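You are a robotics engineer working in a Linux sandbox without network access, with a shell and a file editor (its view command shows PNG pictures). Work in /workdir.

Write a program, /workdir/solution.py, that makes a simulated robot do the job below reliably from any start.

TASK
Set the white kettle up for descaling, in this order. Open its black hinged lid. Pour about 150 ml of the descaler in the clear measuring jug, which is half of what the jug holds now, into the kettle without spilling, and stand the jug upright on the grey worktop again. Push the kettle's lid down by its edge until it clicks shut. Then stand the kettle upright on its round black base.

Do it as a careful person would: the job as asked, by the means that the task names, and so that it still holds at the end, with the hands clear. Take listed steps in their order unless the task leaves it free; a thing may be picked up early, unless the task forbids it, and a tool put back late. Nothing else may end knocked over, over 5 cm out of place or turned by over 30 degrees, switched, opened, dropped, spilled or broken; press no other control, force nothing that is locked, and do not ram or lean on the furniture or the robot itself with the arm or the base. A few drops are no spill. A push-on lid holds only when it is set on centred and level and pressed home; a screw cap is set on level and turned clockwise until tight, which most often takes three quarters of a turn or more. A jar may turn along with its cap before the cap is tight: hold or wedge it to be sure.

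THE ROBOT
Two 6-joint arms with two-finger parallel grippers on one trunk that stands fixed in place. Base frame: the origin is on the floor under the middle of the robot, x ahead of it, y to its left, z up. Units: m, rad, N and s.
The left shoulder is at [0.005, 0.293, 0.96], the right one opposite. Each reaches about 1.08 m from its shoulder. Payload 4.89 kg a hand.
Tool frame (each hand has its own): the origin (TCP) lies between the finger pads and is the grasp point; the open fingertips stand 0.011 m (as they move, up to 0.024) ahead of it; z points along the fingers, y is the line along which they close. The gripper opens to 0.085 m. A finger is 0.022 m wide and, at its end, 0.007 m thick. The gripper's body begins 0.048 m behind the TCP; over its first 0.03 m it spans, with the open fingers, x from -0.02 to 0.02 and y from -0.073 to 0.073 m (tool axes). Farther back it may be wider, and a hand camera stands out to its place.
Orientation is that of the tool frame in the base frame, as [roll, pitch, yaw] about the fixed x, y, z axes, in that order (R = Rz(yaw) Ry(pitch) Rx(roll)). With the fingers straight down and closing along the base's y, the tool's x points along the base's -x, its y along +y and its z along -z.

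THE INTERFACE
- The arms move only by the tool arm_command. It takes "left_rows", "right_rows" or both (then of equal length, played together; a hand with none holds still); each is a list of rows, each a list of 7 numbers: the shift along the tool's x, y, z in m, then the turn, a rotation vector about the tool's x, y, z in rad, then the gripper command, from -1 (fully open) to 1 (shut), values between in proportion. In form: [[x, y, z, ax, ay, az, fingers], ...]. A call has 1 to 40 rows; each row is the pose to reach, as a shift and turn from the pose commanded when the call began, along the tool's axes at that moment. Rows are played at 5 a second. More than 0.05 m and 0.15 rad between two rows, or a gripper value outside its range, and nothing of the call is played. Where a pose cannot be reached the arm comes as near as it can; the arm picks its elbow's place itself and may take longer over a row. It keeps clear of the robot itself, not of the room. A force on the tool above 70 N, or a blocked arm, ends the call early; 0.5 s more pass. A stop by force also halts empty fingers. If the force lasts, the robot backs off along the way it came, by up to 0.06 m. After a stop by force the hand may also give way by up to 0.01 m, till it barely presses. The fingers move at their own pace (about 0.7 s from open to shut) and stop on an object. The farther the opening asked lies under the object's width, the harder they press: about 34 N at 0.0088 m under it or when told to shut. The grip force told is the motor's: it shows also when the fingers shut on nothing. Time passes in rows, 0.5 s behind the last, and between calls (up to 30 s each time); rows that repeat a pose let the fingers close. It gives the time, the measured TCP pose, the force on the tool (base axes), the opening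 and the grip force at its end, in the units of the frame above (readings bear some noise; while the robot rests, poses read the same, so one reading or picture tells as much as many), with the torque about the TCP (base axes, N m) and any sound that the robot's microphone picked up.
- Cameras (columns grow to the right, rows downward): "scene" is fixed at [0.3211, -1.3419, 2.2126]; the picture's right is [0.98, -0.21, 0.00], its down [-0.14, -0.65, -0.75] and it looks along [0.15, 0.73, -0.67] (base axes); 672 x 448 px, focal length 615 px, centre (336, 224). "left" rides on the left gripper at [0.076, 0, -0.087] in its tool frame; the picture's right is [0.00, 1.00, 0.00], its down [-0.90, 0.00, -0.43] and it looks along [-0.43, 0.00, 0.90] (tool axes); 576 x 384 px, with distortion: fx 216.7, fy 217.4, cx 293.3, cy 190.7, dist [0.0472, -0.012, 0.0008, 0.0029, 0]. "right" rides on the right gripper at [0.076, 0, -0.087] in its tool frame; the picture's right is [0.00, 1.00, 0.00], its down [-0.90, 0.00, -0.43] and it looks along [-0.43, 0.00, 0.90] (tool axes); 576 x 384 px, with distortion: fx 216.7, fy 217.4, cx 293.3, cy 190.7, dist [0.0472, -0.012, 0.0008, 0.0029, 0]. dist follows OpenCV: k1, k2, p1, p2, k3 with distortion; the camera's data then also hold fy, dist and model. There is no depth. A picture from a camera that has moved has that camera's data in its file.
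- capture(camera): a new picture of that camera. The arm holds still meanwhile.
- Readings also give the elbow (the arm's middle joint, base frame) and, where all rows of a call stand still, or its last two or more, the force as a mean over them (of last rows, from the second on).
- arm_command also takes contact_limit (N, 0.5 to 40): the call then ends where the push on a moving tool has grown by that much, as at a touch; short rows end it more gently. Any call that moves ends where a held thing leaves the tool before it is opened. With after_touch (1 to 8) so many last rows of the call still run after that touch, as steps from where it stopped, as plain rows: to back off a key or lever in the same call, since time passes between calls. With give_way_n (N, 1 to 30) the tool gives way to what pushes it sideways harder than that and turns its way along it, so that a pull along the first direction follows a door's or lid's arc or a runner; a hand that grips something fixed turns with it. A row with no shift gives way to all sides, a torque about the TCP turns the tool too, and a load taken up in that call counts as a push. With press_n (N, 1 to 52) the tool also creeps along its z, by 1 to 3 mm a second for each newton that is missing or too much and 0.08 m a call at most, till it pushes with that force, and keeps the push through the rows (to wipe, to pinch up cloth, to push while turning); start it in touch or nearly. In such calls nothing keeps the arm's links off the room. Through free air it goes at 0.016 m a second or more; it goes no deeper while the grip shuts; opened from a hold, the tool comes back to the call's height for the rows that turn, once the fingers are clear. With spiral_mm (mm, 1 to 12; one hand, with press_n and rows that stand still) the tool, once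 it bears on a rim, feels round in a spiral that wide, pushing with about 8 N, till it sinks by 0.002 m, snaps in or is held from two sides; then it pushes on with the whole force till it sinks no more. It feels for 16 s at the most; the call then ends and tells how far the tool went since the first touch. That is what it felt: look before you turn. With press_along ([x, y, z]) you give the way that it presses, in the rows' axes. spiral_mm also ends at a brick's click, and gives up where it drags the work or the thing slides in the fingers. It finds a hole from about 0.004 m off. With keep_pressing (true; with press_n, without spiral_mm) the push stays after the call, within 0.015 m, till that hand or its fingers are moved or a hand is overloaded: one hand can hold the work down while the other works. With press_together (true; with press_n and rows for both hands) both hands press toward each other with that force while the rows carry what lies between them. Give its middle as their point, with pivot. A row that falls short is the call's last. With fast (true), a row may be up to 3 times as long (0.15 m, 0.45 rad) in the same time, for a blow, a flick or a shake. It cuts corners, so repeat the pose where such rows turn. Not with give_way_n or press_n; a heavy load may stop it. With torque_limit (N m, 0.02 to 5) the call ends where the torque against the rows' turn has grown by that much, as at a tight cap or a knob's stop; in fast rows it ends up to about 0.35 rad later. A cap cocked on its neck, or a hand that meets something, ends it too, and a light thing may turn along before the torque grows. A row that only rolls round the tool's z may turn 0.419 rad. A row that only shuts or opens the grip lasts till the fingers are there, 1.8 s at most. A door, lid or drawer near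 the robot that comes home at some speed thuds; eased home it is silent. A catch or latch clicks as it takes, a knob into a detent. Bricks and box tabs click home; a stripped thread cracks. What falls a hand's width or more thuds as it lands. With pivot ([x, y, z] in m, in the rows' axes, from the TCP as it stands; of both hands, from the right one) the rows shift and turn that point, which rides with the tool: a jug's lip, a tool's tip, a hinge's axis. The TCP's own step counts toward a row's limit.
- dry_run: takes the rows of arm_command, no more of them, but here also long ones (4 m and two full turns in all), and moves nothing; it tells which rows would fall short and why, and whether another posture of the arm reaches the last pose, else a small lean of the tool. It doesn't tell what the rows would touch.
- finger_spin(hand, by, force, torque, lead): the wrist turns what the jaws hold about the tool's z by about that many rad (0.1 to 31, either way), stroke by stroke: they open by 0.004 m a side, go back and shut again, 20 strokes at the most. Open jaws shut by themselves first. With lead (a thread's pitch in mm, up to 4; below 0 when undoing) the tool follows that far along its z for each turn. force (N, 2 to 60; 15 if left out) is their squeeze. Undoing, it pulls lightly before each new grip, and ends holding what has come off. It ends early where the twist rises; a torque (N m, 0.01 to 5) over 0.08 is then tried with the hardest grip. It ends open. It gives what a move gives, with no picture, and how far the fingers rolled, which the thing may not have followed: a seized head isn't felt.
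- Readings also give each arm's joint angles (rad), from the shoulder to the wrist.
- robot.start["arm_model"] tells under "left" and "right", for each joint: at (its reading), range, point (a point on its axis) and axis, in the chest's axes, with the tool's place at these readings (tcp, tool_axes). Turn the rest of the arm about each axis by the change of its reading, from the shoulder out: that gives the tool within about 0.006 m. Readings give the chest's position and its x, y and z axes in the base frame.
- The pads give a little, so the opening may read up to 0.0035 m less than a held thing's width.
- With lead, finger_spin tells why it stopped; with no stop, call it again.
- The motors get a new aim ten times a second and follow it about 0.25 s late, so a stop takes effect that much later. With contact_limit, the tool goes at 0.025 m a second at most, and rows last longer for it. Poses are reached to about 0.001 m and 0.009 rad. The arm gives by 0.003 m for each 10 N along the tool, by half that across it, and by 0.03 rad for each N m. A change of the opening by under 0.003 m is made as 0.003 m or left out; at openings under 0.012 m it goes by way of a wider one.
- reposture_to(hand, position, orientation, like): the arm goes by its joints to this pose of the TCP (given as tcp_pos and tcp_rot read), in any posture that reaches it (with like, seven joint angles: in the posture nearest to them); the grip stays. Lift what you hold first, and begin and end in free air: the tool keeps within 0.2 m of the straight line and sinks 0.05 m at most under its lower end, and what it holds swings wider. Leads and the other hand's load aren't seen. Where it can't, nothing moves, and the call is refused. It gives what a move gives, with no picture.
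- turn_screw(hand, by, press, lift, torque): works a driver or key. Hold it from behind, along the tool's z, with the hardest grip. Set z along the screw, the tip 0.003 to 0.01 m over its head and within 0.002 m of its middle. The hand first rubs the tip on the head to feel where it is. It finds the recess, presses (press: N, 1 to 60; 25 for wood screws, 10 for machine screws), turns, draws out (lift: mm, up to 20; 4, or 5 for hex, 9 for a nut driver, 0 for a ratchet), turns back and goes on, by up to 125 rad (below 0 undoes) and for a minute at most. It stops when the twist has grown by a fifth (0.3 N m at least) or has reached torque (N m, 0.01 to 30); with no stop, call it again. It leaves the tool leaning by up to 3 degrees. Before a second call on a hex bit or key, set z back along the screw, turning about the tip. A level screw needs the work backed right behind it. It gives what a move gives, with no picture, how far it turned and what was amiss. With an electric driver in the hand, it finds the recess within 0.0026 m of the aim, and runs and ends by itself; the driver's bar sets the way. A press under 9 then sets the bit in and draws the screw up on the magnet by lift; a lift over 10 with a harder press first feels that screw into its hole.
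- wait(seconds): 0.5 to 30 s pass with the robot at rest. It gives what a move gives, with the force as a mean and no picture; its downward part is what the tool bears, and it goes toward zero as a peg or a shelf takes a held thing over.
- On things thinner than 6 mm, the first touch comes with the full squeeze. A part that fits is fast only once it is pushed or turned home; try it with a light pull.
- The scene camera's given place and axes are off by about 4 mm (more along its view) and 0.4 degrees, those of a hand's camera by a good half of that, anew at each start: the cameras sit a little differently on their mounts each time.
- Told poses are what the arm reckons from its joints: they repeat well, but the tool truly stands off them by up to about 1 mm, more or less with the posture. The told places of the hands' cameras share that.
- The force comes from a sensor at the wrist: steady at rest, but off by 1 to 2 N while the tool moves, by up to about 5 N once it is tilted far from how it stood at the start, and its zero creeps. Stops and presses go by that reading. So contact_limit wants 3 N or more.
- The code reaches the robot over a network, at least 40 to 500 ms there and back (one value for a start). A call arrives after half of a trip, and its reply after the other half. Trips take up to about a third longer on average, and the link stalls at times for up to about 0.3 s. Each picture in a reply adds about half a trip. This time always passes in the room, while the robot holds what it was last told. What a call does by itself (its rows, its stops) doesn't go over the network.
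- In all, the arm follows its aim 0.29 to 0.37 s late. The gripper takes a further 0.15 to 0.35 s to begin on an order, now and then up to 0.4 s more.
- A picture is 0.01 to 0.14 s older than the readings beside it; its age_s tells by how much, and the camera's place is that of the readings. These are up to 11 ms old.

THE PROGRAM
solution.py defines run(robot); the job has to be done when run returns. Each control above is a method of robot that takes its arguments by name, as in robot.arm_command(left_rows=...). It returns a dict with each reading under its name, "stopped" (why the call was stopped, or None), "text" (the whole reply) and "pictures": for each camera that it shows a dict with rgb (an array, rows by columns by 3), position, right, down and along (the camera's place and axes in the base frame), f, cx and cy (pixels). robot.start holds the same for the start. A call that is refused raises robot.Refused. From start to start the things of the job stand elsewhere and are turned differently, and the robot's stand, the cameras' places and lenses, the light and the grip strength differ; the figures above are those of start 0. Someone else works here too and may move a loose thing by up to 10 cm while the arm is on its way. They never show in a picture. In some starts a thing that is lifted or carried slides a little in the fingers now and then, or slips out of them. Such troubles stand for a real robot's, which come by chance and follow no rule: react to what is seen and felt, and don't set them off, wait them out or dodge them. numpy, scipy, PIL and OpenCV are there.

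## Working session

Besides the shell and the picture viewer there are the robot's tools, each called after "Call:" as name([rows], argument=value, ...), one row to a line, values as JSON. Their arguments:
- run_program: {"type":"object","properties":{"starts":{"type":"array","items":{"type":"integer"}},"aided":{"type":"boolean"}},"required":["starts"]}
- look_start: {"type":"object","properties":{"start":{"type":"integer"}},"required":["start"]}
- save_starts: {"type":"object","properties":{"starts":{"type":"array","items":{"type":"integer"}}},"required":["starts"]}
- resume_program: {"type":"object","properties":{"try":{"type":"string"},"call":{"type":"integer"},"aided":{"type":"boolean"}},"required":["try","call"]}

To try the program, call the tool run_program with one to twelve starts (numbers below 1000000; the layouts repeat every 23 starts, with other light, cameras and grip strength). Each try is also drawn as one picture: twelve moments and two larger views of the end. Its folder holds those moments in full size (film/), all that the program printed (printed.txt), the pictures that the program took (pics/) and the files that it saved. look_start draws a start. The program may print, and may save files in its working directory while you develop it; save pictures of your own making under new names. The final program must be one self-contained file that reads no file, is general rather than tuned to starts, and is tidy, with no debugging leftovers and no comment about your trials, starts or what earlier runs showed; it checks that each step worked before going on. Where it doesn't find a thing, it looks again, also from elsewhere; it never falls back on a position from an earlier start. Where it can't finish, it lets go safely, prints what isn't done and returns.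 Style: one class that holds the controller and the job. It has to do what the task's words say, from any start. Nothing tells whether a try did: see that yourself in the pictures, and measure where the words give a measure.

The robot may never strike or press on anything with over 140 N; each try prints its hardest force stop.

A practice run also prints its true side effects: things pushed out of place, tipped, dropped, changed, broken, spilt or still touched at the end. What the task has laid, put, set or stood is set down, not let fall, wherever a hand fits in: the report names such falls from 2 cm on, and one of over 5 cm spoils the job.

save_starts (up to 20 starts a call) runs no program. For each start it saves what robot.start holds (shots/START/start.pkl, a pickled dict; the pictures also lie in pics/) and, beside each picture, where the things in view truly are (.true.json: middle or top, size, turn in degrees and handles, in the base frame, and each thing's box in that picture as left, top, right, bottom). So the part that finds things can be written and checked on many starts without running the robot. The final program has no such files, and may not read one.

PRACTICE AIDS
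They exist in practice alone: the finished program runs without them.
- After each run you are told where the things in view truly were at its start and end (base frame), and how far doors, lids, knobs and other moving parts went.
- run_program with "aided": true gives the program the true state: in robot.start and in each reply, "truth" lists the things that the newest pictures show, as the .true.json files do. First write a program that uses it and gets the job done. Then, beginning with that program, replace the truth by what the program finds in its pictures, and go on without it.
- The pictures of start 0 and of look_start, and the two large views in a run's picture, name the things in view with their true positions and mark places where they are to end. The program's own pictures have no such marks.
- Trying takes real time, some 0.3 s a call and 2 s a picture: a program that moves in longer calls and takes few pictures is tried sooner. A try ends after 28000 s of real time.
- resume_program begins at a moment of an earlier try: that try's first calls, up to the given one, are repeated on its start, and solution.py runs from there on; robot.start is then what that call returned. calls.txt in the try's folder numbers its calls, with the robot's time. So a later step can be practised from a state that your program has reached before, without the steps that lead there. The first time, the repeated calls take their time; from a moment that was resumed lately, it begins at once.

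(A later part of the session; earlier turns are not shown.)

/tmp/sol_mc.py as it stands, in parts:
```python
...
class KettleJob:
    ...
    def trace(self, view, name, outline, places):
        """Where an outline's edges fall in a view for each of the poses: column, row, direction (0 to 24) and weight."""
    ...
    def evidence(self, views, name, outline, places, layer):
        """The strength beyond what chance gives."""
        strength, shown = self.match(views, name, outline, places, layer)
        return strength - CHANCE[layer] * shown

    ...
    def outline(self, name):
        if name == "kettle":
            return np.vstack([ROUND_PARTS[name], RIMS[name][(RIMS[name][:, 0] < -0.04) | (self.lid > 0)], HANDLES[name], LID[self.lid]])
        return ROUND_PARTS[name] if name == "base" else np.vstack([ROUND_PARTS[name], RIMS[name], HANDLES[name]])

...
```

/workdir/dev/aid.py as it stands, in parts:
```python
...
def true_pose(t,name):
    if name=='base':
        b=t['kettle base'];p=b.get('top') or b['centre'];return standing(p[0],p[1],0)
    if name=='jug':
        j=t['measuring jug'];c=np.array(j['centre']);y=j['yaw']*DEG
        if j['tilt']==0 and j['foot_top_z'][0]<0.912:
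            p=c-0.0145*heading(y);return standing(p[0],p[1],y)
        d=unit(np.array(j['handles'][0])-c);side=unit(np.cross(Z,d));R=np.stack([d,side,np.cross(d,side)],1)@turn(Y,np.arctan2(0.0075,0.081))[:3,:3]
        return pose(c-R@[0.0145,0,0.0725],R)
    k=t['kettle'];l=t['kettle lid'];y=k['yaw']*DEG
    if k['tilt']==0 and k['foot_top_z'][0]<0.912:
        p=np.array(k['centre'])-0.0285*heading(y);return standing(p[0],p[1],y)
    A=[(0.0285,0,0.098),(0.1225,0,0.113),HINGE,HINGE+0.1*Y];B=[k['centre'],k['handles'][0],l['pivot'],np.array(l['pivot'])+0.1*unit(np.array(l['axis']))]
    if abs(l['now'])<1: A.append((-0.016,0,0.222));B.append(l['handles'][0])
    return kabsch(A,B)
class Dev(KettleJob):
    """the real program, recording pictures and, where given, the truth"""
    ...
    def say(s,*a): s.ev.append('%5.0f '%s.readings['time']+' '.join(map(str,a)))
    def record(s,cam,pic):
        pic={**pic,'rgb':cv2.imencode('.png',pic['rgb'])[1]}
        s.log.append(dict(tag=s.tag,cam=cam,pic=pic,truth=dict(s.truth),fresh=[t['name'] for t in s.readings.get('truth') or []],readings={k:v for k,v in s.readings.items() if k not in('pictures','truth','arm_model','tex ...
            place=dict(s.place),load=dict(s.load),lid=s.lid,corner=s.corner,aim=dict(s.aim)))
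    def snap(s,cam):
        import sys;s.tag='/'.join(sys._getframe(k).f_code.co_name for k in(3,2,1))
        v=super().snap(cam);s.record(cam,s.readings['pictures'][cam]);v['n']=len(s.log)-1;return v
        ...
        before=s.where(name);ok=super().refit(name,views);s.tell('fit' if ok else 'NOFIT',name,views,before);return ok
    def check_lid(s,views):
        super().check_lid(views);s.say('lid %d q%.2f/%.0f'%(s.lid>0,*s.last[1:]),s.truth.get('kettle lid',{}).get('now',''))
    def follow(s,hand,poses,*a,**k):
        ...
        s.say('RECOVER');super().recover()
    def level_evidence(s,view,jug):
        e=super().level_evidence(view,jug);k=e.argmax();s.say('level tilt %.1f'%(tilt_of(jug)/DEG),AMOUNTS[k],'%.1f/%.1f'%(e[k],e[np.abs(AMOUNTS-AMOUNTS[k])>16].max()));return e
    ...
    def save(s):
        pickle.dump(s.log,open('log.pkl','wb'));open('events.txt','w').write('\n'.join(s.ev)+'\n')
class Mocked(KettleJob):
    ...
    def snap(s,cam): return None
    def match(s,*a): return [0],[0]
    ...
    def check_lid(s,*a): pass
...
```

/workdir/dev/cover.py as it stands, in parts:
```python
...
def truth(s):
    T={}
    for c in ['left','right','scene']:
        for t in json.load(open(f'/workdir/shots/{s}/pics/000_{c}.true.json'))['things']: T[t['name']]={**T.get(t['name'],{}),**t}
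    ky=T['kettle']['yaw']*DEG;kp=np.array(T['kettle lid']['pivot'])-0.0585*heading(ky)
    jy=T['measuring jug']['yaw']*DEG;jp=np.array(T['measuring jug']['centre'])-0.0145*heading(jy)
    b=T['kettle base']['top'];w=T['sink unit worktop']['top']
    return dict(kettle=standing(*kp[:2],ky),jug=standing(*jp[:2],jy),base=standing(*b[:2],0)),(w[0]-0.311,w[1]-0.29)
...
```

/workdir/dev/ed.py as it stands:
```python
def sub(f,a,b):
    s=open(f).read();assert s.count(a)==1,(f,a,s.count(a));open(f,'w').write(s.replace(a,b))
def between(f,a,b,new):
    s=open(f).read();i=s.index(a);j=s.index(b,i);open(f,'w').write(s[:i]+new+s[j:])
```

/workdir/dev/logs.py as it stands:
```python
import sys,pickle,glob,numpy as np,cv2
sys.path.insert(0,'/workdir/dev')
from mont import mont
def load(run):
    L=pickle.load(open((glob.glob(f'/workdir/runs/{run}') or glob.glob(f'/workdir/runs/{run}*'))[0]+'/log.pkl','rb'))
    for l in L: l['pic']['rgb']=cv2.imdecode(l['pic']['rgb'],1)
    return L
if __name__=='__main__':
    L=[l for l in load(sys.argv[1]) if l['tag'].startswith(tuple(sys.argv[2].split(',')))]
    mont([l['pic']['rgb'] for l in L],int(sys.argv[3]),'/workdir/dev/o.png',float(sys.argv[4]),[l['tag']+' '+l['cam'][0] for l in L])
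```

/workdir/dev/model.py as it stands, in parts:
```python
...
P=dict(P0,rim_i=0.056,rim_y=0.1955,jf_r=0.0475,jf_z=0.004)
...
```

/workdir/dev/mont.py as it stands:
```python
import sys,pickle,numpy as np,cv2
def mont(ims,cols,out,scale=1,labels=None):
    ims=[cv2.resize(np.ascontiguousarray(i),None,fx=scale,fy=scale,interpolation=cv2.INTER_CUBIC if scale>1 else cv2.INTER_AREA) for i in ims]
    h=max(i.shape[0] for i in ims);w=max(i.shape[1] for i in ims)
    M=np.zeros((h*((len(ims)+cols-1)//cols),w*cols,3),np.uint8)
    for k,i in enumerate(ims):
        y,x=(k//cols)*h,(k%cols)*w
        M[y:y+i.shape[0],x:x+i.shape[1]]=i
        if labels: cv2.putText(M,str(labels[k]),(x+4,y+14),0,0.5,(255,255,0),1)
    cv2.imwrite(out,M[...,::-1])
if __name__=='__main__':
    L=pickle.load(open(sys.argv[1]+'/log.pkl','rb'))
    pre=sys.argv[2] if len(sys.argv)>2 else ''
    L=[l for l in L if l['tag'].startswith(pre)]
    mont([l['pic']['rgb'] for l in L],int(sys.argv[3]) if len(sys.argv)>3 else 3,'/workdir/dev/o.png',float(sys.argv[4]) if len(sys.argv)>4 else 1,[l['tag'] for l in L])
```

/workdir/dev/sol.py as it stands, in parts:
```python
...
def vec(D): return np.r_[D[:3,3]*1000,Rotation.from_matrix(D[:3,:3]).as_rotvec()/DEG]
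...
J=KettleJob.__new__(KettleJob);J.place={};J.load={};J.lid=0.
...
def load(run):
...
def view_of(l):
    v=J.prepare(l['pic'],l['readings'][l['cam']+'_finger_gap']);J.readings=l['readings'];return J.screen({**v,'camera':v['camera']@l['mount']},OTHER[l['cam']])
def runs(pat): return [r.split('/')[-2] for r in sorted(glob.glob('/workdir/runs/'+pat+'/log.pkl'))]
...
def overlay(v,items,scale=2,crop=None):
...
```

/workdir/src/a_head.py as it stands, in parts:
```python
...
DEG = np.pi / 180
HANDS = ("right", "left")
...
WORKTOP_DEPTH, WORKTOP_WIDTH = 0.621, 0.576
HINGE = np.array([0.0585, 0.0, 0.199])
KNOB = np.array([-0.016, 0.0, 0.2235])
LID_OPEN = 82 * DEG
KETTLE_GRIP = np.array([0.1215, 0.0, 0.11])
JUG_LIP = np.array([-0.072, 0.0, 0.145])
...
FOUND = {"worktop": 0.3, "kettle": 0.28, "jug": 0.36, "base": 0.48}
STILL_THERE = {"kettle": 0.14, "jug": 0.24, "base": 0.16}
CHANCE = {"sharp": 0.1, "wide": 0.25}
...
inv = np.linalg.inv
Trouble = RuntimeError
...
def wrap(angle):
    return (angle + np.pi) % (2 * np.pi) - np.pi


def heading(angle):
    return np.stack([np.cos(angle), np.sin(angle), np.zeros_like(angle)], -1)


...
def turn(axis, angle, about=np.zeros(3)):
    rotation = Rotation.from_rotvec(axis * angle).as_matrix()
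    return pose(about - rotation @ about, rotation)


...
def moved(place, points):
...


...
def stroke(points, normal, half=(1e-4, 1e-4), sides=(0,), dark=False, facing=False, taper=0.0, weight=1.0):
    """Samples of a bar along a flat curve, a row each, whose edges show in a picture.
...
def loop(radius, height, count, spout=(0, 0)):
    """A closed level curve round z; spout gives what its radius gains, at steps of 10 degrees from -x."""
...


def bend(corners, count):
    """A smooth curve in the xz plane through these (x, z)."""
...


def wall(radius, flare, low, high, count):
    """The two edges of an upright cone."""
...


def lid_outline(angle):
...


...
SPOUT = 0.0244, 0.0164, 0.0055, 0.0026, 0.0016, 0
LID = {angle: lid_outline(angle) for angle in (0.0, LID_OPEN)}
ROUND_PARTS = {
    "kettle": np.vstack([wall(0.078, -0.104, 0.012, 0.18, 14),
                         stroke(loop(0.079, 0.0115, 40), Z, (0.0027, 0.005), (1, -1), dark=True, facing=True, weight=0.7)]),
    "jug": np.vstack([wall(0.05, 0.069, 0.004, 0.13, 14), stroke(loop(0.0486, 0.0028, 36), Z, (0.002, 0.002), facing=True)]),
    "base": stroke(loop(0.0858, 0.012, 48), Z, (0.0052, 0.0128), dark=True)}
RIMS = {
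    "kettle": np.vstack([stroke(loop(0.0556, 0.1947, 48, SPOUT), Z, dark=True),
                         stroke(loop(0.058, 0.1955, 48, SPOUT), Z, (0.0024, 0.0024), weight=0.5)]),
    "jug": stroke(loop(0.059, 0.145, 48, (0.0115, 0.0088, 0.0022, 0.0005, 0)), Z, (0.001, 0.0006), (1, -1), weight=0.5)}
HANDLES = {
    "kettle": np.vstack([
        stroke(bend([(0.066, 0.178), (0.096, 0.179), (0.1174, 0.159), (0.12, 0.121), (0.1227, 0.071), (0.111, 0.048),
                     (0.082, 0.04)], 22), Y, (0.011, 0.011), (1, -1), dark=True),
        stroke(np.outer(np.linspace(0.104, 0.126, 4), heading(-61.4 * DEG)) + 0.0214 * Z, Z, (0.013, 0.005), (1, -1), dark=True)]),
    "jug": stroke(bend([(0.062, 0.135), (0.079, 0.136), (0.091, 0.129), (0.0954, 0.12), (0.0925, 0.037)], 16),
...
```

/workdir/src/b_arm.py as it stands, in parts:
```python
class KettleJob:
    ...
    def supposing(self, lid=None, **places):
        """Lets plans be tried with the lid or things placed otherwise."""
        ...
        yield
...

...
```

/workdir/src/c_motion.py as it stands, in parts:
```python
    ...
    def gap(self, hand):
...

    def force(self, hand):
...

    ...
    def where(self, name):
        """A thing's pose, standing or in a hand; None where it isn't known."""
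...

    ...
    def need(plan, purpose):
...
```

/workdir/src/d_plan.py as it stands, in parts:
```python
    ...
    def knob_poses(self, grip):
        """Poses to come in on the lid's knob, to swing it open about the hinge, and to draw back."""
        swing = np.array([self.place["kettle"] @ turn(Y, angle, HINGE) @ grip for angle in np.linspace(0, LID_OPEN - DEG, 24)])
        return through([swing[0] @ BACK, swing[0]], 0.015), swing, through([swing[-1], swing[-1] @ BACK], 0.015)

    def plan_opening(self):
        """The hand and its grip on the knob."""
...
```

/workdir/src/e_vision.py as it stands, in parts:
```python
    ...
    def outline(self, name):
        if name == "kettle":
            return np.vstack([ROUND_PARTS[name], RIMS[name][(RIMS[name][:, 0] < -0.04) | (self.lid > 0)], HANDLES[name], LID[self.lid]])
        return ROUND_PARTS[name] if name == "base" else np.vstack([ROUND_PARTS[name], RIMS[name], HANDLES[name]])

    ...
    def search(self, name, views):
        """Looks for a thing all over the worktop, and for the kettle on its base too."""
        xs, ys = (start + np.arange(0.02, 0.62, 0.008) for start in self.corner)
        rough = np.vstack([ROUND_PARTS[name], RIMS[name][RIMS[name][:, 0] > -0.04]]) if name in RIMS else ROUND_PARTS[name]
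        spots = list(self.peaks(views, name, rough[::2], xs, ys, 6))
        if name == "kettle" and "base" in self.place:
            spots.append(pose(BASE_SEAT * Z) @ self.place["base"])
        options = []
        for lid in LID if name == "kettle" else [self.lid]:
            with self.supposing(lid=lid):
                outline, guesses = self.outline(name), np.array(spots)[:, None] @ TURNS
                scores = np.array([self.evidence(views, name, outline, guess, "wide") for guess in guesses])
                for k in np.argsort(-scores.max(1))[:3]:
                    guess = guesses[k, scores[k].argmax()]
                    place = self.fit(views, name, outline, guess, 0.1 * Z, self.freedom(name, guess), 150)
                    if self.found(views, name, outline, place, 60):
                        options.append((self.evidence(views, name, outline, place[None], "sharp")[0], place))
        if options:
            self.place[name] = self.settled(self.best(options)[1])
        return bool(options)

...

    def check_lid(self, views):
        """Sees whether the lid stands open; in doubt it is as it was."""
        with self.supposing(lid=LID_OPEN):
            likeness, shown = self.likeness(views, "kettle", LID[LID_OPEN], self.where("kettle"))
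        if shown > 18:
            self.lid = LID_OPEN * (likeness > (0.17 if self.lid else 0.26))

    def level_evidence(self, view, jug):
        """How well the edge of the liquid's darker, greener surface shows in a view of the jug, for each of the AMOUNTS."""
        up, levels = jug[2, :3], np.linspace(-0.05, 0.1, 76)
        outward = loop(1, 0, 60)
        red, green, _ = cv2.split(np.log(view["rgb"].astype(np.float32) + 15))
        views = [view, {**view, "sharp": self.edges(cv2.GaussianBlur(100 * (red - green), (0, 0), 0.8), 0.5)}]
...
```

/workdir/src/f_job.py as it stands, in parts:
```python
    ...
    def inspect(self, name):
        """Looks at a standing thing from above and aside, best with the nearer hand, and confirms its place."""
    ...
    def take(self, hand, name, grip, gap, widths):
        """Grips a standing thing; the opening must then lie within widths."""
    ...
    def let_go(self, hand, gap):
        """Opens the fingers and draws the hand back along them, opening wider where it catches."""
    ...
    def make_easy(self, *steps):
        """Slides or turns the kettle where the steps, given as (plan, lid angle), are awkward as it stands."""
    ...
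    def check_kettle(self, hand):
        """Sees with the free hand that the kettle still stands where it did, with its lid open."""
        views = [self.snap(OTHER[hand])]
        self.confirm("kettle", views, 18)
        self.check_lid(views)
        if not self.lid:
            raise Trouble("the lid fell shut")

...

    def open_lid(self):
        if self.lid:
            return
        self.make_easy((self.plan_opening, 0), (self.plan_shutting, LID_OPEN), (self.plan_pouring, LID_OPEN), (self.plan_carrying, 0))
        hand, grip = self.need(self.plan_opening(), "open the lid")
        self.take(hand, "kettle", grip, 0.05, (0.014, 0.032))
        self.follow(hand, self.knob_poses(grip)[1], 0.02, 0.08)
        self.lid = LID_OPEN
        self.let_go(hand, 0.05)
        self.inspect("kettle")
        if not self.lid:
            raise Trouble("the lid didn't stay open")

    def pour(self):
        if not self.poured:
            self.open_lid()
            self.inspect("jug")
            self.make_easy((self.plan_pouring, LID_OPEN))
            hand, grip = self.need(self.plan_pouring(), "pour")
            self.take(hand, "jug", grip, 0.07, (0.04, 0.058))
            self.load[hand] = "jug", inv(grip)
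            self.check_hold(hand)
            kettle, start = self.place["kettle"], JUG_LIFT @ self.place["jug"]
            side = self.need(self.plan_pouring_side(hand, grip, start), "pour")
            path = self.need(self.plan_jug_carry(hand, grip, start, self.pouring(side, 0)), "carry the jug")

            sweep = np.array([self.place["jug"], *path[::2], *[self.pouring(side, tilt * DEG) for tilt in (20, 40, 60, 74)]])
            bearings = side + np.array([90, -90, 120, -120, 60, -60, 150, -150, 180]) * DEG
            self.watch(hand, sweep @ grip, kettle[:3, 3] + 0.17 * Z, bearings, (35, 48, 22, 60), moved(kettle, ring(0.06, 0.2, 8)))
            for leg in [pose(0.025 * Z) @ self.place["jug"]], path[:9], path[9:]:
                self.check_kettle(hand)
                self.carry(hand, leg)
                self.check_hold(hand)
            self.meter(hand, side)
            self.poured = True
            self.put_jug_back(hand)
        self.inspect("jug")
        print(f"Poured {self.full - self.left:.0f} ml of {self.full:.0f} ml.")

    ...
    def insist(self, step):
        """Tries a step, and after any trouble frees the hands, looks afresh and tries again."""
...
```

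```bash
cd /workdir/src; python3 - <<'E'
import sys;sys.path.insert(0,'../dev')
from ed import *
sub('a_head.py','LID_OPEN = 82 * DEG','LID_OPEN, LID_WIDE = 82 * DEG, 77 * DEG')
sub('a_head.py','LID = {angle: lid_outline(angle) for angle in (0.0, LID_OPEN)}\n','')
sub('d_plan.py','''        swing = np.array([self.place["kettle"] @ turn(Y, angle, HINGE) @ grip for angle in np.linspace(0, LID_OPEN - DEG, 24)])
''','''        angles = np.linspace(self.lid, LID_OPEN - DEG, 24)
        swing = np.array([self.place["kettle"] @ turn(Y, angle, HINGE) @ grip for angle in angles])
''')
sub('e_vision.py','''            return np.vstack([ROUND_PARTS[name], RIMS[name][(RIMS[name][:, 0] < -0.04) | (self.lid > 0)], HANDLES[name], LID[self.lid]])
''','''            rim = RIMS[name][(RIMS[name][:, 0] < -0.04) | (self.lid > 0)]
            return np.vstack([ROUND_PARTS[name], rim, HANDLES[name], lid_outline(self.lid)])
''')
sub('e_vision.py','for lid in LID if name == "kettle" else [self.lid]:','for lid in {self.lid, 0.0, LID_OPEN} if name == "kettle" else [self.lid]:')
between('e_vision.py','    def check_lid(','    def level_evidence','''    def check_lid(self, views):
        """Sees how far the lid stands open; in doubt it is as it was."""
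        scores = {}
        for angle in np.arange(LID_OPEN, 20 * DEG, -2 * DEG):
            with self.supposing(lid=angle):
                likeness, shown = self.likeness(views, "kettle", lid_outline(angle), self.where("kettle"))
            if shown > 18:
                scores[angle] = likeness - min(abs(angle - self.lid), 0.09)
        if LID_OPEN in scores:
            self.lid = max(scores, key=scores.get) if max(scores.values()) > STILL_THERE["lid"] else 0.0

''')
sub('a_head.py','STILL_THERE = {"kettle": 0.14, "jug": 0.24, "base": 0.16}','STILL_THERE = {"kettle": 0.14, "lid": 0.17, "jug": 0.24, "base": 0.16}')
sub('f_job.py','''        if not self.lid:
            raise Trouble("the lid fell shut")''','''        if self.lid < LID_WIDE - 2 * DEG:
            raise Trouble("the lid has sunk")''')
between('f_job.py','    def open_lid(','    def pour(','''    def open_lid(self):
        if self.lid > LID_WIDE:
            return
        self.make_easy((self.plan_opening, self.lid), (self.plan_shutting, LID_OPEN), (self.plan_pouring, LID_OPEN),
                       (self.plan_carrying, 0))
        hand, grip = self.need(self.plan_opening(), "open the lid")
        self.take(hand, "kettle", turn(Y, self.lid, HINGE) @ grip, 0.05, (0.014, 0.032))
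        self.follow(hand, self.knob_poses(grip)[1], 0.02, 0.08)
        self.lid = LID_OPEN
        self.let_go(hand, 0.05)
        self.inspect("kettle")
        if self.lid < LID_WIDE:
            raise Trouble("the lid doesn't stand wide open")

''')
sub('../dev/aid.py',"""s.say('lid %d q%.2f/%.0f'%(s.lid>0,*s.last[1:]),""","""s.say('lid %.0f'%(s.lid/DEG),""")
E
cd ..; cat > dev/x10.py <<'E'
def run(robot):
    s=Dev(robot)
    for c,p in robot.start['pictures'].items(): s.tag='start';s.record(c,p)
    f=s.follow
    def follow(hand,poses,*a,**k):
        if len(poses)==24:
            print('gap',s.gap(hand),s.readings[hand+'_gripper_force'],s.force(hand),hand,s.readings['text'][-200:])
            r=f(hand,poses,*a,**k);s.snap(hand)
            print('gap',s.gap(hand),s.readings[hand+'_gripper_force'],s.force(hand),s.readings[hand+'_moment'],s.truth['kettle lid']['now'],s.truth['kettle']['yaw']);return r
        return f(hand,poses,*a,**k)
    s.follow=follow
    try: s.insist(s.open_lid)
    finally: s.save();print('\n'.join(s.ev))
E
dev/mk.sh aid x10
```

```text
(no output)
```

Call:
run_program(starts=[1010], aided=true)

```text
start 1010: the program ran to its end; ended at 119 s after 39 calls; force stops 0; side effects: none; picture: runs/051_start1010/film.png
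truly, at the start (base frame, m): kettle lid middle [0.497, -0.11, 1.109], turned to -0.0 degrees (shut 0.0, open 82.0); measuring jug middle [0.41, 0.114, 0.982], turned 93.0 degrees; kettle middle [0.516, -0.13, 1.008], turned -45.0 degrees; sink unit worktop top [0.649, -0.075, 0.91], turned -90.0 degrees; kettle base top [0.831, -0.221, 0.927], turned 130.0 degrees; kettle switch middle [0.465, -0.216, 0.932], turned to -0.0 degrees (shut 0.0, open 14.0)
truly, at the end (base frame, m): kettle lid middle [0.533, -0.143, 1.166], turned to 81.7 degrees (shut 0.0, open 82.0); measuring jug middle [0.41, 0.114, 0.982], turned 93.0 degrees; kettle middle [0.518, -0.128, 1.008], turned -46.0 degrees; sink unit worktop top [0.649, -0.075, 0.91], turned -90.0 degrees; kettle base top [0.831, -0.221, 0.927], turned 130.0 degrees; kettle switch middle [0.465, -0.212, 0.932], turned to 0.0 degrees (shut 0.0, open 14.0)
truly, parts that move: kettle lid turns from 0 (shut) to 82 (open) degrees: -0 at the start, -0 to 81.7 on the way, 81.7 at the end; kettle switch turns from 0 (shut) to 14 (open) degrees: -0 at the start, -0 to -0 on the way, 0 at the end
gap 0.0224 21.8 [-0.9 -2.9  2. ] right 0019, -0.451, 1.3791]
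right joints allow a turn about the tool's z of: [2.443, -3.491]
chest position: [-0.0002, -0.0002, 0.9601]
chest axes: [[1.0, 0.0, 0.0], [0.0, 1.0, 0.0001], [0.0, -0.0001, 1.0]]
gap 0.0216 22.1 [-4.6 -5.5 22.3] [0.18, 0.09, 0.17] 74.9 -47.0
Trouble at 60 s: the lid doesn't stand wide open.
gap 0.0235 21.7 [-1.4 -1.4  0.6] right .094, -0.4168, 1.384]
right joints allow a turn about the tool's z of: [2.967, -2.967]
chest position: [-0.0002, -0.0002, 0.9601]
chest axes: [[1.0, 0.0, 0.0], [0.0, 1.0, 0.0001], [0.0, -0.0001, 1.0]]
gap 0.0235 21.7 [-2.5 -1.  -0.1] [-0.08, 0.11, -0.06] 78.9 -46.0
   22 search survey/look 5 base q0.75/107 err [-2 0 0|-0.0 -0.0 -94.1]
   22 search survey/look 5 kettle q0.48/270 err [-3 -1 0|0.0 0.0 0.1]
   22 search survey/look 5 jug q0.45/245 err [1 -1 0|0.0 0.0 1.3]
   22 lid 0 -0.0
   33 fit take/reach_for 6 kettle q0.45/91 mv [-6 -4 2|-0.1 -0.0 -0.4] err [-8 -5 2|-0.1 -0.0 -0.3]
   60 fit inspect/look 8 kettle q0.48/153 mv [5 5 1|0.2 -0.0 -0.4] err [-3 -3 1|0.2 -0.0 1.3]
   60 lid 76 74.7
   60 RECOVER
   79 search survey/look 11 base q0.73/122 err [-1 1 0|-0.0 -0.0 -171.4]
   79 search survey/look 11 kettle q0.44/358 err [-2 -2 0|0.0 0.0 1.7]
   79 search survey/look 11 jug q0.45/222 err [1 -1 0|0.0 0.0 1.2]
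   79 lid 76 74.7
   93 fit take/reach_for 12 kettle q0.48/128 mv [0 3 -4|0.0 0.1 -1.6] err [-2 1 -4|0.0 0.1 0.1]
  118 fit inspect/look 14 kettle q0.54/151 mv [0 -3 1|0.3 0.1 1.7] err [-3 -2 1|0.3 0.1 0.8]
  118 lid 82 81.7
```

```bash
cd /workdir; python3 - <<'E'
import glob,re,numpy as np,collections
np.set_printoptions(precision=1,suppress=True,linewidth=200)
G=collections.defaultdict(list)
for f in sorted(glob.glob('runs/04[016]*/events.txt')):
    last={};lid=0
    for line in open(f):
        m=re.match(r'\s*(\d+) (fit|search) (\S+) (\d+) (\S+) q(\S+) .*err \[(.*)\|(.*)\]',line)
        if ' lid ' in line: lid=line.split()[2]
        if not m: continue
        e=np.array(m[7].split()+m[8].split(),float)
        if m[5] in('kettle','jug'): G[m[5],m[3],lid if m[5]=='kettle' else ''].append(e)
for k,E in sorted(G.items(),key=str):
    E=np.array(E);d=np.hypot(E[:,0],E[:,1])
    print(k,len(E),'mean',E.mean(0),'dist',np.percentile(d,[50,90,100]),'yaw',np.percentile(np.abs(E[:,5]),[50,90,100]))
E
```

```text
('jug', 'inspect/look', '') 56 mean [-0.2 -0.1 -0.2 -0.  -0.   0.2] dist [1.  2.  3.6] yaw [0.9 2.2 3.7]
('jug', 'survey/look', '') 34 mean [-0.2 -0.   0.   0.   0.  -0.3] dist [1.4 2.2 3.2] yaw [0.6 1.4 1.6]
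('jug', 'take/reach_for', '') 42 mean [-0.2 -0.1 -0.5  0.  -0.  -0.2] dist [1.  1.4 2. ] yaw [0.5 1.  1.2]
('kettle', 'inspect/look', '0') 48 mean [-1.1 -0.3  0.9  0.1 -0.  -0. ] dist [2.2 4.2 5. ] yaw [0.6 1.1 2.1]
('kettle', 'inspect/look', '1') 28 mean [-0.8 -0.   0.9  0.  -0.1 -0.2] dist [1.4 4.2 5.1] yaw [0.3 1.  2.3]
('kettle', 'meter/check_kettle', '1') 49 mean [-1.   0.6 -0.1  0.1  0.  -0.2] dist [2.8 5.  5.1] yaw [0.4 1.5 1.9]
('kettle', 'pour/check_kettle', '1') 85 mean [-0.9  0.6 -0.5  0.  -0.  -0.2] dist [2.2 4.2 5.1] yaw [0.5 1.4 1.8]
('kettle', 'seat_kettle/follow_kettle', '0') 24 mean [ 0.5 -0.9  0.5  0.1 -0.1 -0.3] dist [2.1 4.8 7.3] yaw [0.5 2.  2.9]
('kettle', 'shut_lid/reach_for', '1') 26 mean [ 1.7  0.9 -0.   0.   0.1 -0.1] dist [2.2 5.7 6.4] yaw [0.5 1.7 2.1]
('kettle', 'survey/look', '0') 4 mean [-0.2 -2.  -1.2 -0.2  0.1  0.4] dist [2.6 3.  3. ] yaw [0.7 0.9 1. ]
('kettle', 'survey/look', '1') 4 mean [-1.5  0.   0.   0.   0.  -0.6] dist [1.7 2.2 2.2] yaw [0.6 1.4 1.7]
('kettle', 'survey/look', 0) 27 mean [-1.2  0.   0.   0.   0.  -0.1] dist [1.  3.2 4.1] yaw [0.3 0.9 1.3]
('kettle', 'take/reach_for', '0') 76 mean [-0.9  0.1  0.8 -0.  -0.  -0.5] dist [1.4 3.4 5.8] yaw [0.6 2.4 3.4]
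('kettle', 'take/reach_for', '1') 2 mean [ 0.  -1.   0.5  0.1 -0.1  1.1] dist [1.4 1.4 1.4] yaw [1.1 1.3 1.3]
```

```bash
cd /workdir; python3 - <<'E'
import sys;sys.path.insert(0,'/workdir/dev')
from sol import *
L=load('051_start1010');l=L[6];v=view_of(l);J.place={};J.load={};J.lid=0.
T=true_pose(l['truth'],'kettle');F=L[7]['place']['kettle'];ol=J.outline('kettle')
for P in(T,l['place']['kettle'],F): print(vec(inv(T)@P),J.likeness([v],'kettle',ol,P),J.evidence([v],'kettle',ol,P[None],'sharp'))
print(vec(l['mount']))
v['rgb']=(255*(v['rgb']/255)**0.6).astype(np.uint8)
mont([overlay(v,[('kettle',ol,P)],3,(640,720)) for P in(T,l['place']['kettle'],F)],3,'/workdir/dev/o.png',1,['true','before','fit'])
E
```

```text
[0. 0. 0. 0. 0. 0.] (np.float64(0.3219290209758345), np.float64(94.12072537274979)) [20.8881]
[-2.9015 -0.7622  0.      0.      0.      0.0963] (np.float64(0.28899055810673524), np.float64(94.190260702827)) [17.8011]
[-8.4438 -4.5908  0.      0.      0.     -0.2599] (np.float64(0.35976124718564456), np.float64(92.27041183170469)) [23.9683]
[-0.086   1.4027  1.3582 -0.2053 -0.2806  0.1452]
```

View /workdir/dev/o.png

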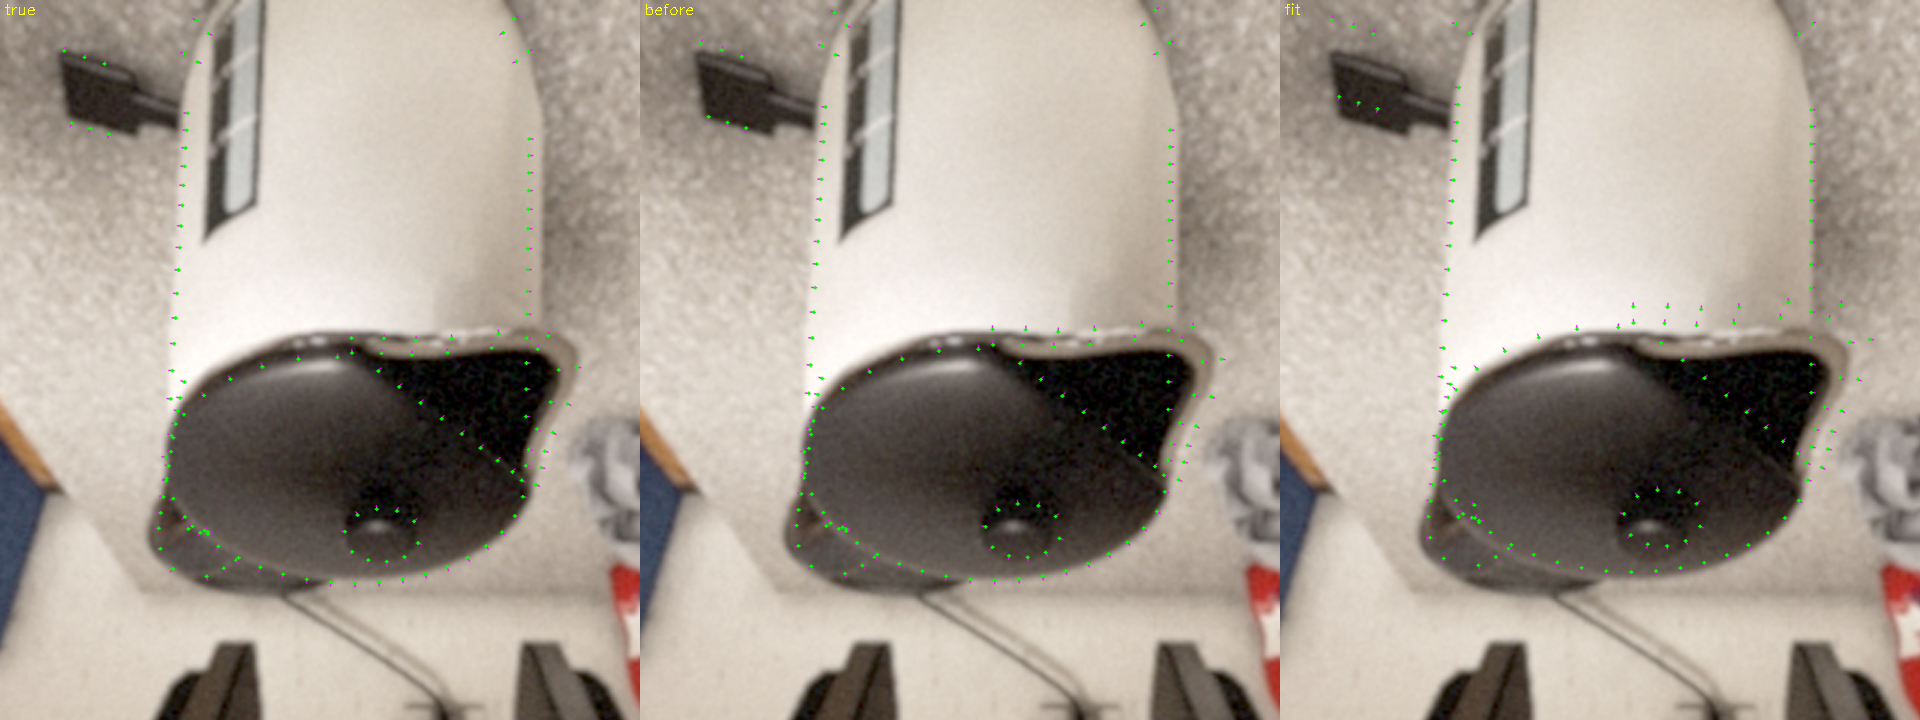

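```bash
cd /workdir; cat > dev/twall.py <<'E'
import sys;sys.path.insert(0,'/workdir/dev')
from sol import *
D=np.arange(-4,8.1,0.5)/1000;out=[]
for r in runs(sys.argv[1]):
    for i,l in enumerate(load(r)):
        if l['cam'] not in HANDS or 'kettle' not in l['fresh'] or l['tag']=='start' or 'check_hold' in l['tag']: continue
        k=l['truth']['kettle']
        if k['tilt']!=0 or k['foot_top_z'][0]>0.912: continue
        T=true_pose(l['truth'],'kettle');v=view_of(l);J.place={};J.load={};J.lid=l['truth']['kettle lid']['now']*DEG
        eye=(inv(T)@v['camera'])[:3,3]
        if np.linalg.norm(eye-0.1*Z)>0.45: continue
        E=[]
        for d in D:
            ol=wall(0.078+d,-0.104,0.012,0.18,14);u,w,di,wt=J.trace(v,'kettle',ol,T[None])
            e=np.max([map_coordinates(v['sharp'],[di[0]+12*q,w[0],u[0]],float,order=1,mode='grid-wrap')/200 for q in(0,1)],0)
            E.append(np.where(wt[0]>0.2,e,np.nan))
        E=np.array(E);b=np.arctan2(eye[1],eye[0]);z=ol[:,2];c=np.clip((0.078-0.104*eye[2])/np.hypot(*eye[:2]),-1,1)
        for j in range(len(ol)):
            if np.isfinite(E[:,j]).all(): out.append((wrap(b+ol[j,14]*np.arccos(c)),z[j],*E[:,j]))
np.save('/tmp/wall_%s.npy'%sys.argv[2],np.array(out))
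E
(python3 dev/twall.py '04[06]*' a &  python3 dev/twall.py '041*' b; wait); python3 - <<'E'
import numpy as np
W=np.vstack([np.load(f'/tmp/wall_{k}.npy') for k in'ab']);D=np.arange(-4,8.1,0.5);print(W.shape)
az=np.degrees(W[:,0])%360
print('az   '+' '.join('z<%-9d'%z for z in(45,80,115,150,185)))
for a in range(0,360,20):
    s=''
    for z in(45,80,115,150,185):
        m=(np.abs((az-a+180)%360-180)<10)&(W[:,1]<z/1000)&(W[:,1]>=(z-35)/1000)
        if m.sum()<5: s+=' '*12;continue
        p=W[m,2:].mean(0);q=np.maximum(p-0.75*p.max(),0);s+='%4.1f(%.2f)  '%(q@D/q.sum(),p.max())
    print('%3d '%a,s,(np.abs((az-a+180)%360-180)<10).sum())
E
```

```text
(8948, 27)
az   z<45        z<80        z<115       z<150       z<185      
  0   5.5(0.58)   5.6(0.58)   5.7(0.48)   6.3(0.38)   5.9(0.37)   615
 20   3.5(0.40)   4.0(0.49)   4.2(0.36)   5.2(0.37)  -2.8(0.24)   327
 40   0.3(0.44)   1.0(0.43)   2.9(0.41)   4.7(0.35)   3.5(0.36)   1244
 60   2.7(0.36)   2.5(0.45)   2.1(0.51)   1.8(0.56)   2.1(0.48)   281
 80   2.8(0.34)   1.8(0.41)   1.1(0.40)   2.4(0.37)   2.8(0.31)   266
100   3.2(0.47)   3.9(0.51)   3.6(0.47)   3.6(0.51)   3.6(0.56)   288
120   0.6(0.39)   1.5(0.41)   0.3(0.45)   0.2(0.54)   0.9(0.30)   209
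140   1.9(0.58)   1.4(0.57)   1.3(0.59)   1.2(0.50)   0.9(0.49)   306
160  -0.2(0.43)  -0.2(0.47)  -0.2(0.38)  -2.0(0.50)  -3.2(0.37)   236
180   0.5(0.58)   0.5(0.58)   0.0(0.59)   0.0(0.63)  -0.1(0.42)   1854
200  -0.1(0.54)   0.4(0.53)   0.1(0.46)  -0.9(0.59)  -1.9(0.47)   258
220  -1.1(0.32)   0.1(0.46)   0.1(0.38)  -1.3(0.32)  -0.8(0.35)   408
240   1.8(0.51)   1.6(0.49)   1.2(0.46)   0.9(0.34)  -0.3(0.25)   678
260   3.3(0.62)   2.8(0.65)   2.7(0.65)   0.4(0.48)  -0.4(0.42)   432
280   3.1(0.54)   3.3(0.54)   2.6(0.49)   2.4(0.61)   2.0(0.43)   303
300   5.2(0.59)   5.2(0.64)   4.7(0.57)   4.4(0.30)   3.2(0.22)   345
320   5.7(0.54)   6.5(0.53)   7.3(0.53)   7.8(0.43)   3.9(0.22)   596
340   6.0(0.49)   6.9(0.48)   7.4(0.57)   7.7(0.66)   7.8(0.51)   302
```

```bash
cd /workdir; sed -i 's/wrap(b+ol\[j,14\]/wrap(b-ol[j,14]/; s/D=np.arange(-4,8.1,0.5)/D=np.arange(-4,11.1,0.5)/' dev/twall.py; (python3 dev/twall.py '04[06]*' a &  python3 dev/twall.py '041*' b; wait); cat > /tmp/rep.py <<'E'
import numpy as np
W=np.vstack([np.load(f'/tmp/wall_{k}.npy') for k in'ab']);D=np.arange(-4,11.1,0.5);print(W.shape)
az=np.degrees(W[:,0])%360
print('az   '+' '.join('z<%-9d'%z for z in(45,80,115,150,185)))
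for a in range(0,360,20):
    s=''
    for z in(45,80,115,150,185):
        m=(np.abs((az-a+180)%360-180)<10)&(W[:,1]<z/1000)&(W[:,1]>=(z-35)/1000)
        if m.sum()<5: s+=' '*12;continue
        p=W[m,2:].mean(0);q=np.maximum(p-0.75*p.max(),0);s+='%4.1f(%.2f)  '%(q@D/q.sum(),p.max())
    print('%3d '%a,s,(np.abs((az-a+180)%360-180)<10).sum())
from scipy.optimize import minimize
def score(p):
    z=(W[:,1]-0.1)/0.1;d=p[0]+p[1]*z+(p[2]+p[3]*z)*np.cos(W[:,0])+p[4]*np.sin(W[:,0])+p[5]*np.cos(2*W[:,0])
    k=np.clip((d+4)/0.5,0,len(D)-1.001);i=k.astype(int);f=k-i;n=np.arange(len(W));return (W[n,2+i]*(1-f)+W[n,3+i]*f).mean()
print(score(np.zeros(6)))
for m in([1,0,1,0,0,0],[1,1,1,1,0,0],[1,1,1,1,1,1]):
    r=minimize(lambda p:-score(p*m),[2,0.3,-2,0.3,0.3,0.3],method='Powell');print((r.x*m).round(2),-r.fun)
E
python3 /tmp/rep.py
```

```text
(8915, 33)
az   z<45        z<80        z<115       z<150       z<185      
  0  -0.5(0.46)   0.1(0.51)  -0.6(0.49)  -1.2(0.49)  -2.5(0.33)   794
 20   0.2(0.41)   0.5(0.46)  -0.5(0.55)  -0.5(0.48)  -0.0(0.42)   328
 40   0.5(0.56)   0.5(0.57)   0.3(0.52)  -0.1(0.46)  -1.6(0.33)   1211
 60   2.2(0.54)   2.3(0.57)   2.3(0.54)   0.4(0.42)  -1.0(0.45)   317
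 80   2.9(0.65)   3.0(0.67)   2.5(0.63)   2.1(0.63)   2.0(0.61)   342
100   3.4(0.65)   3.0(0.61)   2.7(0.69)   2.4(0.58)   1.3(0.45)   290
120   3.9(0.58)   4.2(0.51)   3.2(0.45)   2.2(0.46)   2.6(0.45)   191
140   5.2(0.59)   5.2(0.67)   4.9(0.61)   4.9(0.31)  10.5(0.32)   321
160   5.7(0.63)   6.4(0.55)   6.1(0.44)   5.8(0.59)   6.1(0.48)   258
180   5.8(0.48)   6.3(0.48)   7.0(0.47)   8.1(0.45)   6.9(0.24)   1904
200   4.8(0.54)   5.3(0.58)   5.0(0.48)   5.4(0.51)   5.5(0.37)   319
220   0.4(0.33)   0.7(0.43)   2.0(0.41)   3.6(0.36)   1.9(0.32)   146
240  -2.0(0.52)  -1.9(0.55)  -1.4(0.49)   3.8(0.49)   3.4(0.66)   614
260   3.0(0.42)   3.7(0.49)   3.0(0.46)   2.5(0.51)   2.7(0.53)   425
280   2.1(0.39)   2.1(0.43)   1.8(0.48)   2.3(0.42)   2.5(0.35)   274
300   1.9(0.61)   1.6(0.58)   1.4(0.67)   1.3(0.60)   0.9(0.46)   289
320   0.9(0.61)   0.8(0.69)   0.5(0.63)   0.3(0.72)   0.6(0.50)   613
340   0.9(0.58)   1.0(0.62)   0.4(0.45)  -0.2(0.62)   0.3(0.43)   279
0.3297201668120299
[ 2.86  0.   -2.91  0.    0.    0.  ] 0.4612207242562062
[ 2.8  -0.46 -3.03 -0.24  0.    0.  ] 0.46408324968528875
[ 2.79 -0.38 -3.04 -0.34  0.05  0.16] 0.4651070545370979
```

```bash
cd /workdir; cat > dev/tparts.py <<'E'
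import sys;sys.path.insert(0,'/workdir/dev')
from sol import *
from scipy.optimize import minimize
V=[]
for r in runs('04[016]*'):
    seen=set()
    for i,l in enumerate(load(r)):
        if l['cam'] not in HANDS or 'kettle' not in l['fresh'] or l['tag']=='start' or 'check_hold' in l['tag']: continue
        k=l['truth']['kettle']
        if k['tilt']!=0 or k['foot_top_z'][0]>0.912: continue
        T=true_pose(l['truth'],'kettle');eye=(inv(T)@np.r_[l['pic']['position'],1])[:3];key=tuple((eye*20).round())
        if np.linalg.norm(eye-0.1*Z)>0.42 or key in seen: continue
        v=view_of(l);J.place={};J.load={};J.lid=l['truth']['kettle lid']['now']*DEG
        if J.likeness([v],'kettle',J.outline('kettle'),T)[1]<60: continue
        seen.add(key);del v['wide'],v['rgb'];v['free']=v['free'].astype(np.float32);V.append((v,T,J.lid))
V=V[::max(1,round(len(V)/130))]
print(len(V),flush=True)
def score(f,which=None):
    a=b=0;C={}
    for v,T,lid in V:
        if which is not None and (lid>0.1)!=which: continue
        J.lid=lid;key=round(lid,1)
        if key not in C: C[key]=f(lid)
        s,n=J.match([v],'kettle',C[key],T[None],'sharp');a+=s[0];b+=n[0]
    return a/b
def lid(p,a):
    swing,edge=turn(Y,a,HINGE),np.maximum(loop(0.052+p[0],0.198+p[2],36)+p[1]*X,[-0.039+p[3],-1,-1])
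    return stroke(moved(swing,edge),swing[:3,2],(0.006,0.0038+p[4]),dark=True)
def knob(p,a):
    swing=turn(Y,a,HINGE);return stroke(moved(swing,loop(0.0075+p[0],0.221+p[2],10)+(p[1]-0.016)*X),swing[:3,2],(0.004,0.004))
sp=lambda p:np.array(SPOUT)*(1+p[3]/0.0244)
parts=dict(
 foot=(5,None,lambda p,a:stroke(loop(0.079+p[0],0.0115+p[2],40)+p[1]*X,Z,(0.0027+p[3]/2,0.005+p[4]),(1,-1),dark=True,facing=True)),
 inner=(4,True,lambda p,a:stroke(loop(0.0556+p[0],0.1947+p[2],48,sp(p))+p[1]*X,Z,dark=True)),
 outer=(4,True,lambda p,a:stroke(loop(0.058+p[0],0.1955+p[2],48,sp(p))+p[1]*X,Z,(0.0024,0.0024))),
 lid=(5,None,lid),lidshut=(5,False,lid),lidopen=(5,True,lid),knob=(3,None,knob),
 handle=(4,None,lambda p,a:stroke(bend([(0.066,0.178),(0.096,0.179),(0.1174,0.159),(0.12,0.121),(0.1227,0.071),(0.111,0.048),(0.082,0.04)],22)+[p[0],0,p[1]],Y,(0.011+p[2],0.011+p[3]),(1,-1),dark=True)),
 switch=(4,None,lambda p,a:stroke(np.outer(np.linspace(0.104,0.126,4),heading(-61.4*DEG+p[0]/0.115))+(0.0214+p[1])*Z,Z,(0.013+p[2],0.005+p[3]),(1,-1),dark=True)))
for name in sys.argv[1:]:
    n,which,f=parts[name];best=None
    for s0 in([0,0],[2.5,-3]):
        x0=np.zeros(n);x0[:2]=s0
        if s0[0] and name in('handle','switch','knob'): continue
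        r=minimize(lambda p:-score(lambda a:f(p/1000,a),which),x0,method='Nelder-Mead',options=dict(initial_simplex=np.vstack([x0,x0+1.2*np.eye(n)]),xatol=0.1,fatol=1e-3,maxfev=120))
        print(name,'%.3f -> %.3f'%(score(lambda a:f(np.zeros(n),a),which),-r.fun),r.x.round(1),flush=True)
E
(python3 dev/tparts.py foot inner outer switch > /tmp/a.txt 2>&1 &  python3 dev/tparts.py lid lidshut lidopen knob handle > /tmp/b.txt 2>&1; wait); cat /tmp/a.txt /tmp/b.txt
```

```text
165
foot 0.273 -> 0.395 [ 0.2 -2.9 -0.7 -1.2  1.6]
foot 0.273 -> 0.397 [ 0.1 -2.8 -1.5 -1.2  1. ]
inner 0.375 -> 0.390 [ 0.2 -0.  -1.1 -0.6]
inner 0.375 -> 0.312 [ 3.3 -2.6  1.2 -1.7]
outer 0.330 -> 0.412 [-0.8 -1.7 -1.3 -1.2]
outer 0.330 -> 0.436 [-5.8 -0.7 -1.9  7.7]
switch 0.422 -> 0.433 [ 0.1 -0.5  0.5 -2.5]
165
lid 0.308 -> 0.414 [ 1.1 -3.3 -0.5 -0.5  1.4]
lid 0.308 -> 0.414 [ 1.1 -3.3 -0.5 -0.6  1.4]
lidshut 0.324 -> 0.475 [ 1.1 -3.3 -2.4 -1.6  3.5]
lidshut 0.324 -> 0.475 [ 1.1 -3.3 -2.5 -1.5  3.4]
lidopen 0.274 -> 0.432 [-1.4 -3.   0.4  1.2  2.7]
lidopen 0.274 -> 0.432 [-1.1 -3.1  0.4  1.   2.6]
knob 0.236 -> 0.354 [-2.9 -0.3  3.2]
handle 0.468 -> 0.480 [ 0.6  0.3 -0.2  0.2]
```

```bash
cd /workdir; cp -r src /tmp/src_before_shift; cp dev/aid.py /tmp/aid_before_shift.py; cd src; python3 - <<'E'
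import sys;sys.path.insert(0,'../dev')
from ed import *
sub('a_head.py','HINGE = np.array([0.0585, 0.0, 0.199])','HINGE = np.array([0.0615, 0.0, 0.199])')
sub('a_head.py','KNOB = np.array([-0.016, 0.0, 0.2235])','KNOB = np.array([-0.013, 0.0, 0.2235])')
sub('a_head.py','KETTLE_GRIP = np.array([0.1215, 0.0, 0.11])','KETTLE_GRIP = np.array([0.1245, 0.0, 0.11])')
sub('a_head.py','wall(0.078, -0.104, 0.012, 0.18, 14)','wall(0.0812, -0.108, 0.012, 0.18, 14)')
sub('a_head.py','stroke(loop(0.079, 0.0115, 40), Z, (0.0027, 0.005),','stroke(loop(0.0791, 0.0104, 40), Z, (0.0021, 0.0062),')
sub('a_head.py','''[(0.066, 0.178), (0.096, 0.179), (0.1174, 0.159), (0.12, 0.121), (0.1227, 0.071), (0.111, 0.048),
                     (0.082, 0.04)]''','''[(0.0696, 0.178), (0.0996, 0.179), (0.121, 0.159), (0.1236, 0.121), (0.1263, 0.071), (0.1146, 0.048),
                     (0.0856, 0.04)]''')
sub('a_head.py','np.linspace(0.104, 0.126, 4), heading(-61.4 * DEG)) + 0.0214 * Z, Z, (0.013, 0.005)','np.linspace(0.1055, 0.1275, 4), heading(-60 * DEG)) + 0.021 * Z, Z, (0.0134, 0.004)')
sub('../dev/aid.py',"p=np.array(k['centre'])-0.0285*heading(y)","p=np.array(k['centre'])-0.0315*heading(y)")
sub('../dev/aid.py',"A=[(0.0285,0,0.098),(0.1225,0,0.113),","A=[(0.0315,0,0.098),(0.1255,0,0.113),")
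sub('../dev/aid.py',"A.append((-0.016,0,0.222))","A.append((-0.013,0,0.222))")
E
cd ..; python3 - <<'E'
s=open('dev/tparts.py').read()
i=s.index('def lid(p,a)');j=s.index('for name in sys.argv')
s=s[:i]+'''def lid(p,a):
    swing,edge=turn(Y,a,HINGE),np.maximum(loop(0.052+p[0],0.198+p[2],36)+p[1]*X,[-0.036+p[3],-1,-1])
    return stroke(moved(swing,edge),swing[:3,2],(0.006+p[5],0.006+p[4]),dark=True)
def knob(p,a):
    swing=turn(Y,a,HINGE);return stroke(moved(swing,loop(0.0055+p[0],0.2235+p[2],10)+(p[1]-0.013)*X),swing[:3,2],(0.004+p[3],0.004+p[4]))
S0=np.array([0.0224,0.0144,0.0040,0.001,0.0005,0])
sp=lambda p:S0+np.r_[p[2:6],0,0]
parts=dict(
 inner=(6,True,lambda p,a:stroke(loop(0.0555+p[0],0.194+p[1],48,sp(p)),Z,dark=True)),
 outer=(7,True,lambda p,a:stroke(loop(0.057+p[0],0.1945+p[1],48,sp(p)),Z,(0.0024+p[6]/2,0.0024+p[6]/2))),
 innershut=(6,False,lambda p,a:(lambda o:o[o[:,0]<-0.037])(stroke(loop(0.0555+p[0],0.194+p[1],48,sp(p)),Z,dark=True))),
 outershut=(7,False,lambda p,a:(lambda o:o[o[:,0]<-0.037])(stroke(loop(0.057+p[0],0.1945+p[1],48,sp(p)),Z,(0.0024+p[6]/2,0.0024+p[6]/2)))),
 wall=(2,None,lambda p,a:wall(0.0812+p[0],-0.108+p[1]*10,0.012,0.18,14)),
 lid=(6,None,lid),lidshut=(6,False,lid),lidopen=(6,True,lid),knob=(5,None,knob))
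'''+s[j:].replace("for s0 in([0,0],[2.5,-3])","for s0 in([0,0],)").replace('maxfev=120','maxfev=220')
open('dev/tparts.py','w').write(s)
E
(python3 dev/tparts.py inner outer innershut outershut wall > /tmp/a.txt 2>&1 &  python3 dev/tparts.py lid lidshut lidopen knob > /tmp/b.txt 2>&1; wait); cat /tmp/a.txt /tmp/b.txt
```

```text
166
inner 0.352 -> 0.377 [-0.6  0.3 -1.8  0.4 -0.3 -0.3]
outer 0.417 -> 0.419 [ 0.  -0.2 -0.2  0.3 -0.2  0.2  0.1]
innershut 0.370 -> 0.409 [ 0.6  0.7 -3.2 -1.3 -0.8 -1.2]
outershut 0.480 -> 0.485 [ 0.2  0.3  0.1  0.3  0.1  0.  -0.2]
wall 0.464 -> 0.464 [ 0.2 -0.2]
166
lid 0.383 -> 0.416 [-0.5 -0.5 -0.4  0.9 -0.5  1.6]
lidshut 0.372 -> 0.472 [-0.3 -0.1 -2.  -0.2  0.6  1.6]
lidopen 0.406 -> 0.445 [-4.1 -0.7  0.4  3.5  0.9  3.2]
knob 0.335 -> 0.376 [-1.3  0.3  0.2  1.  -1.1]
```

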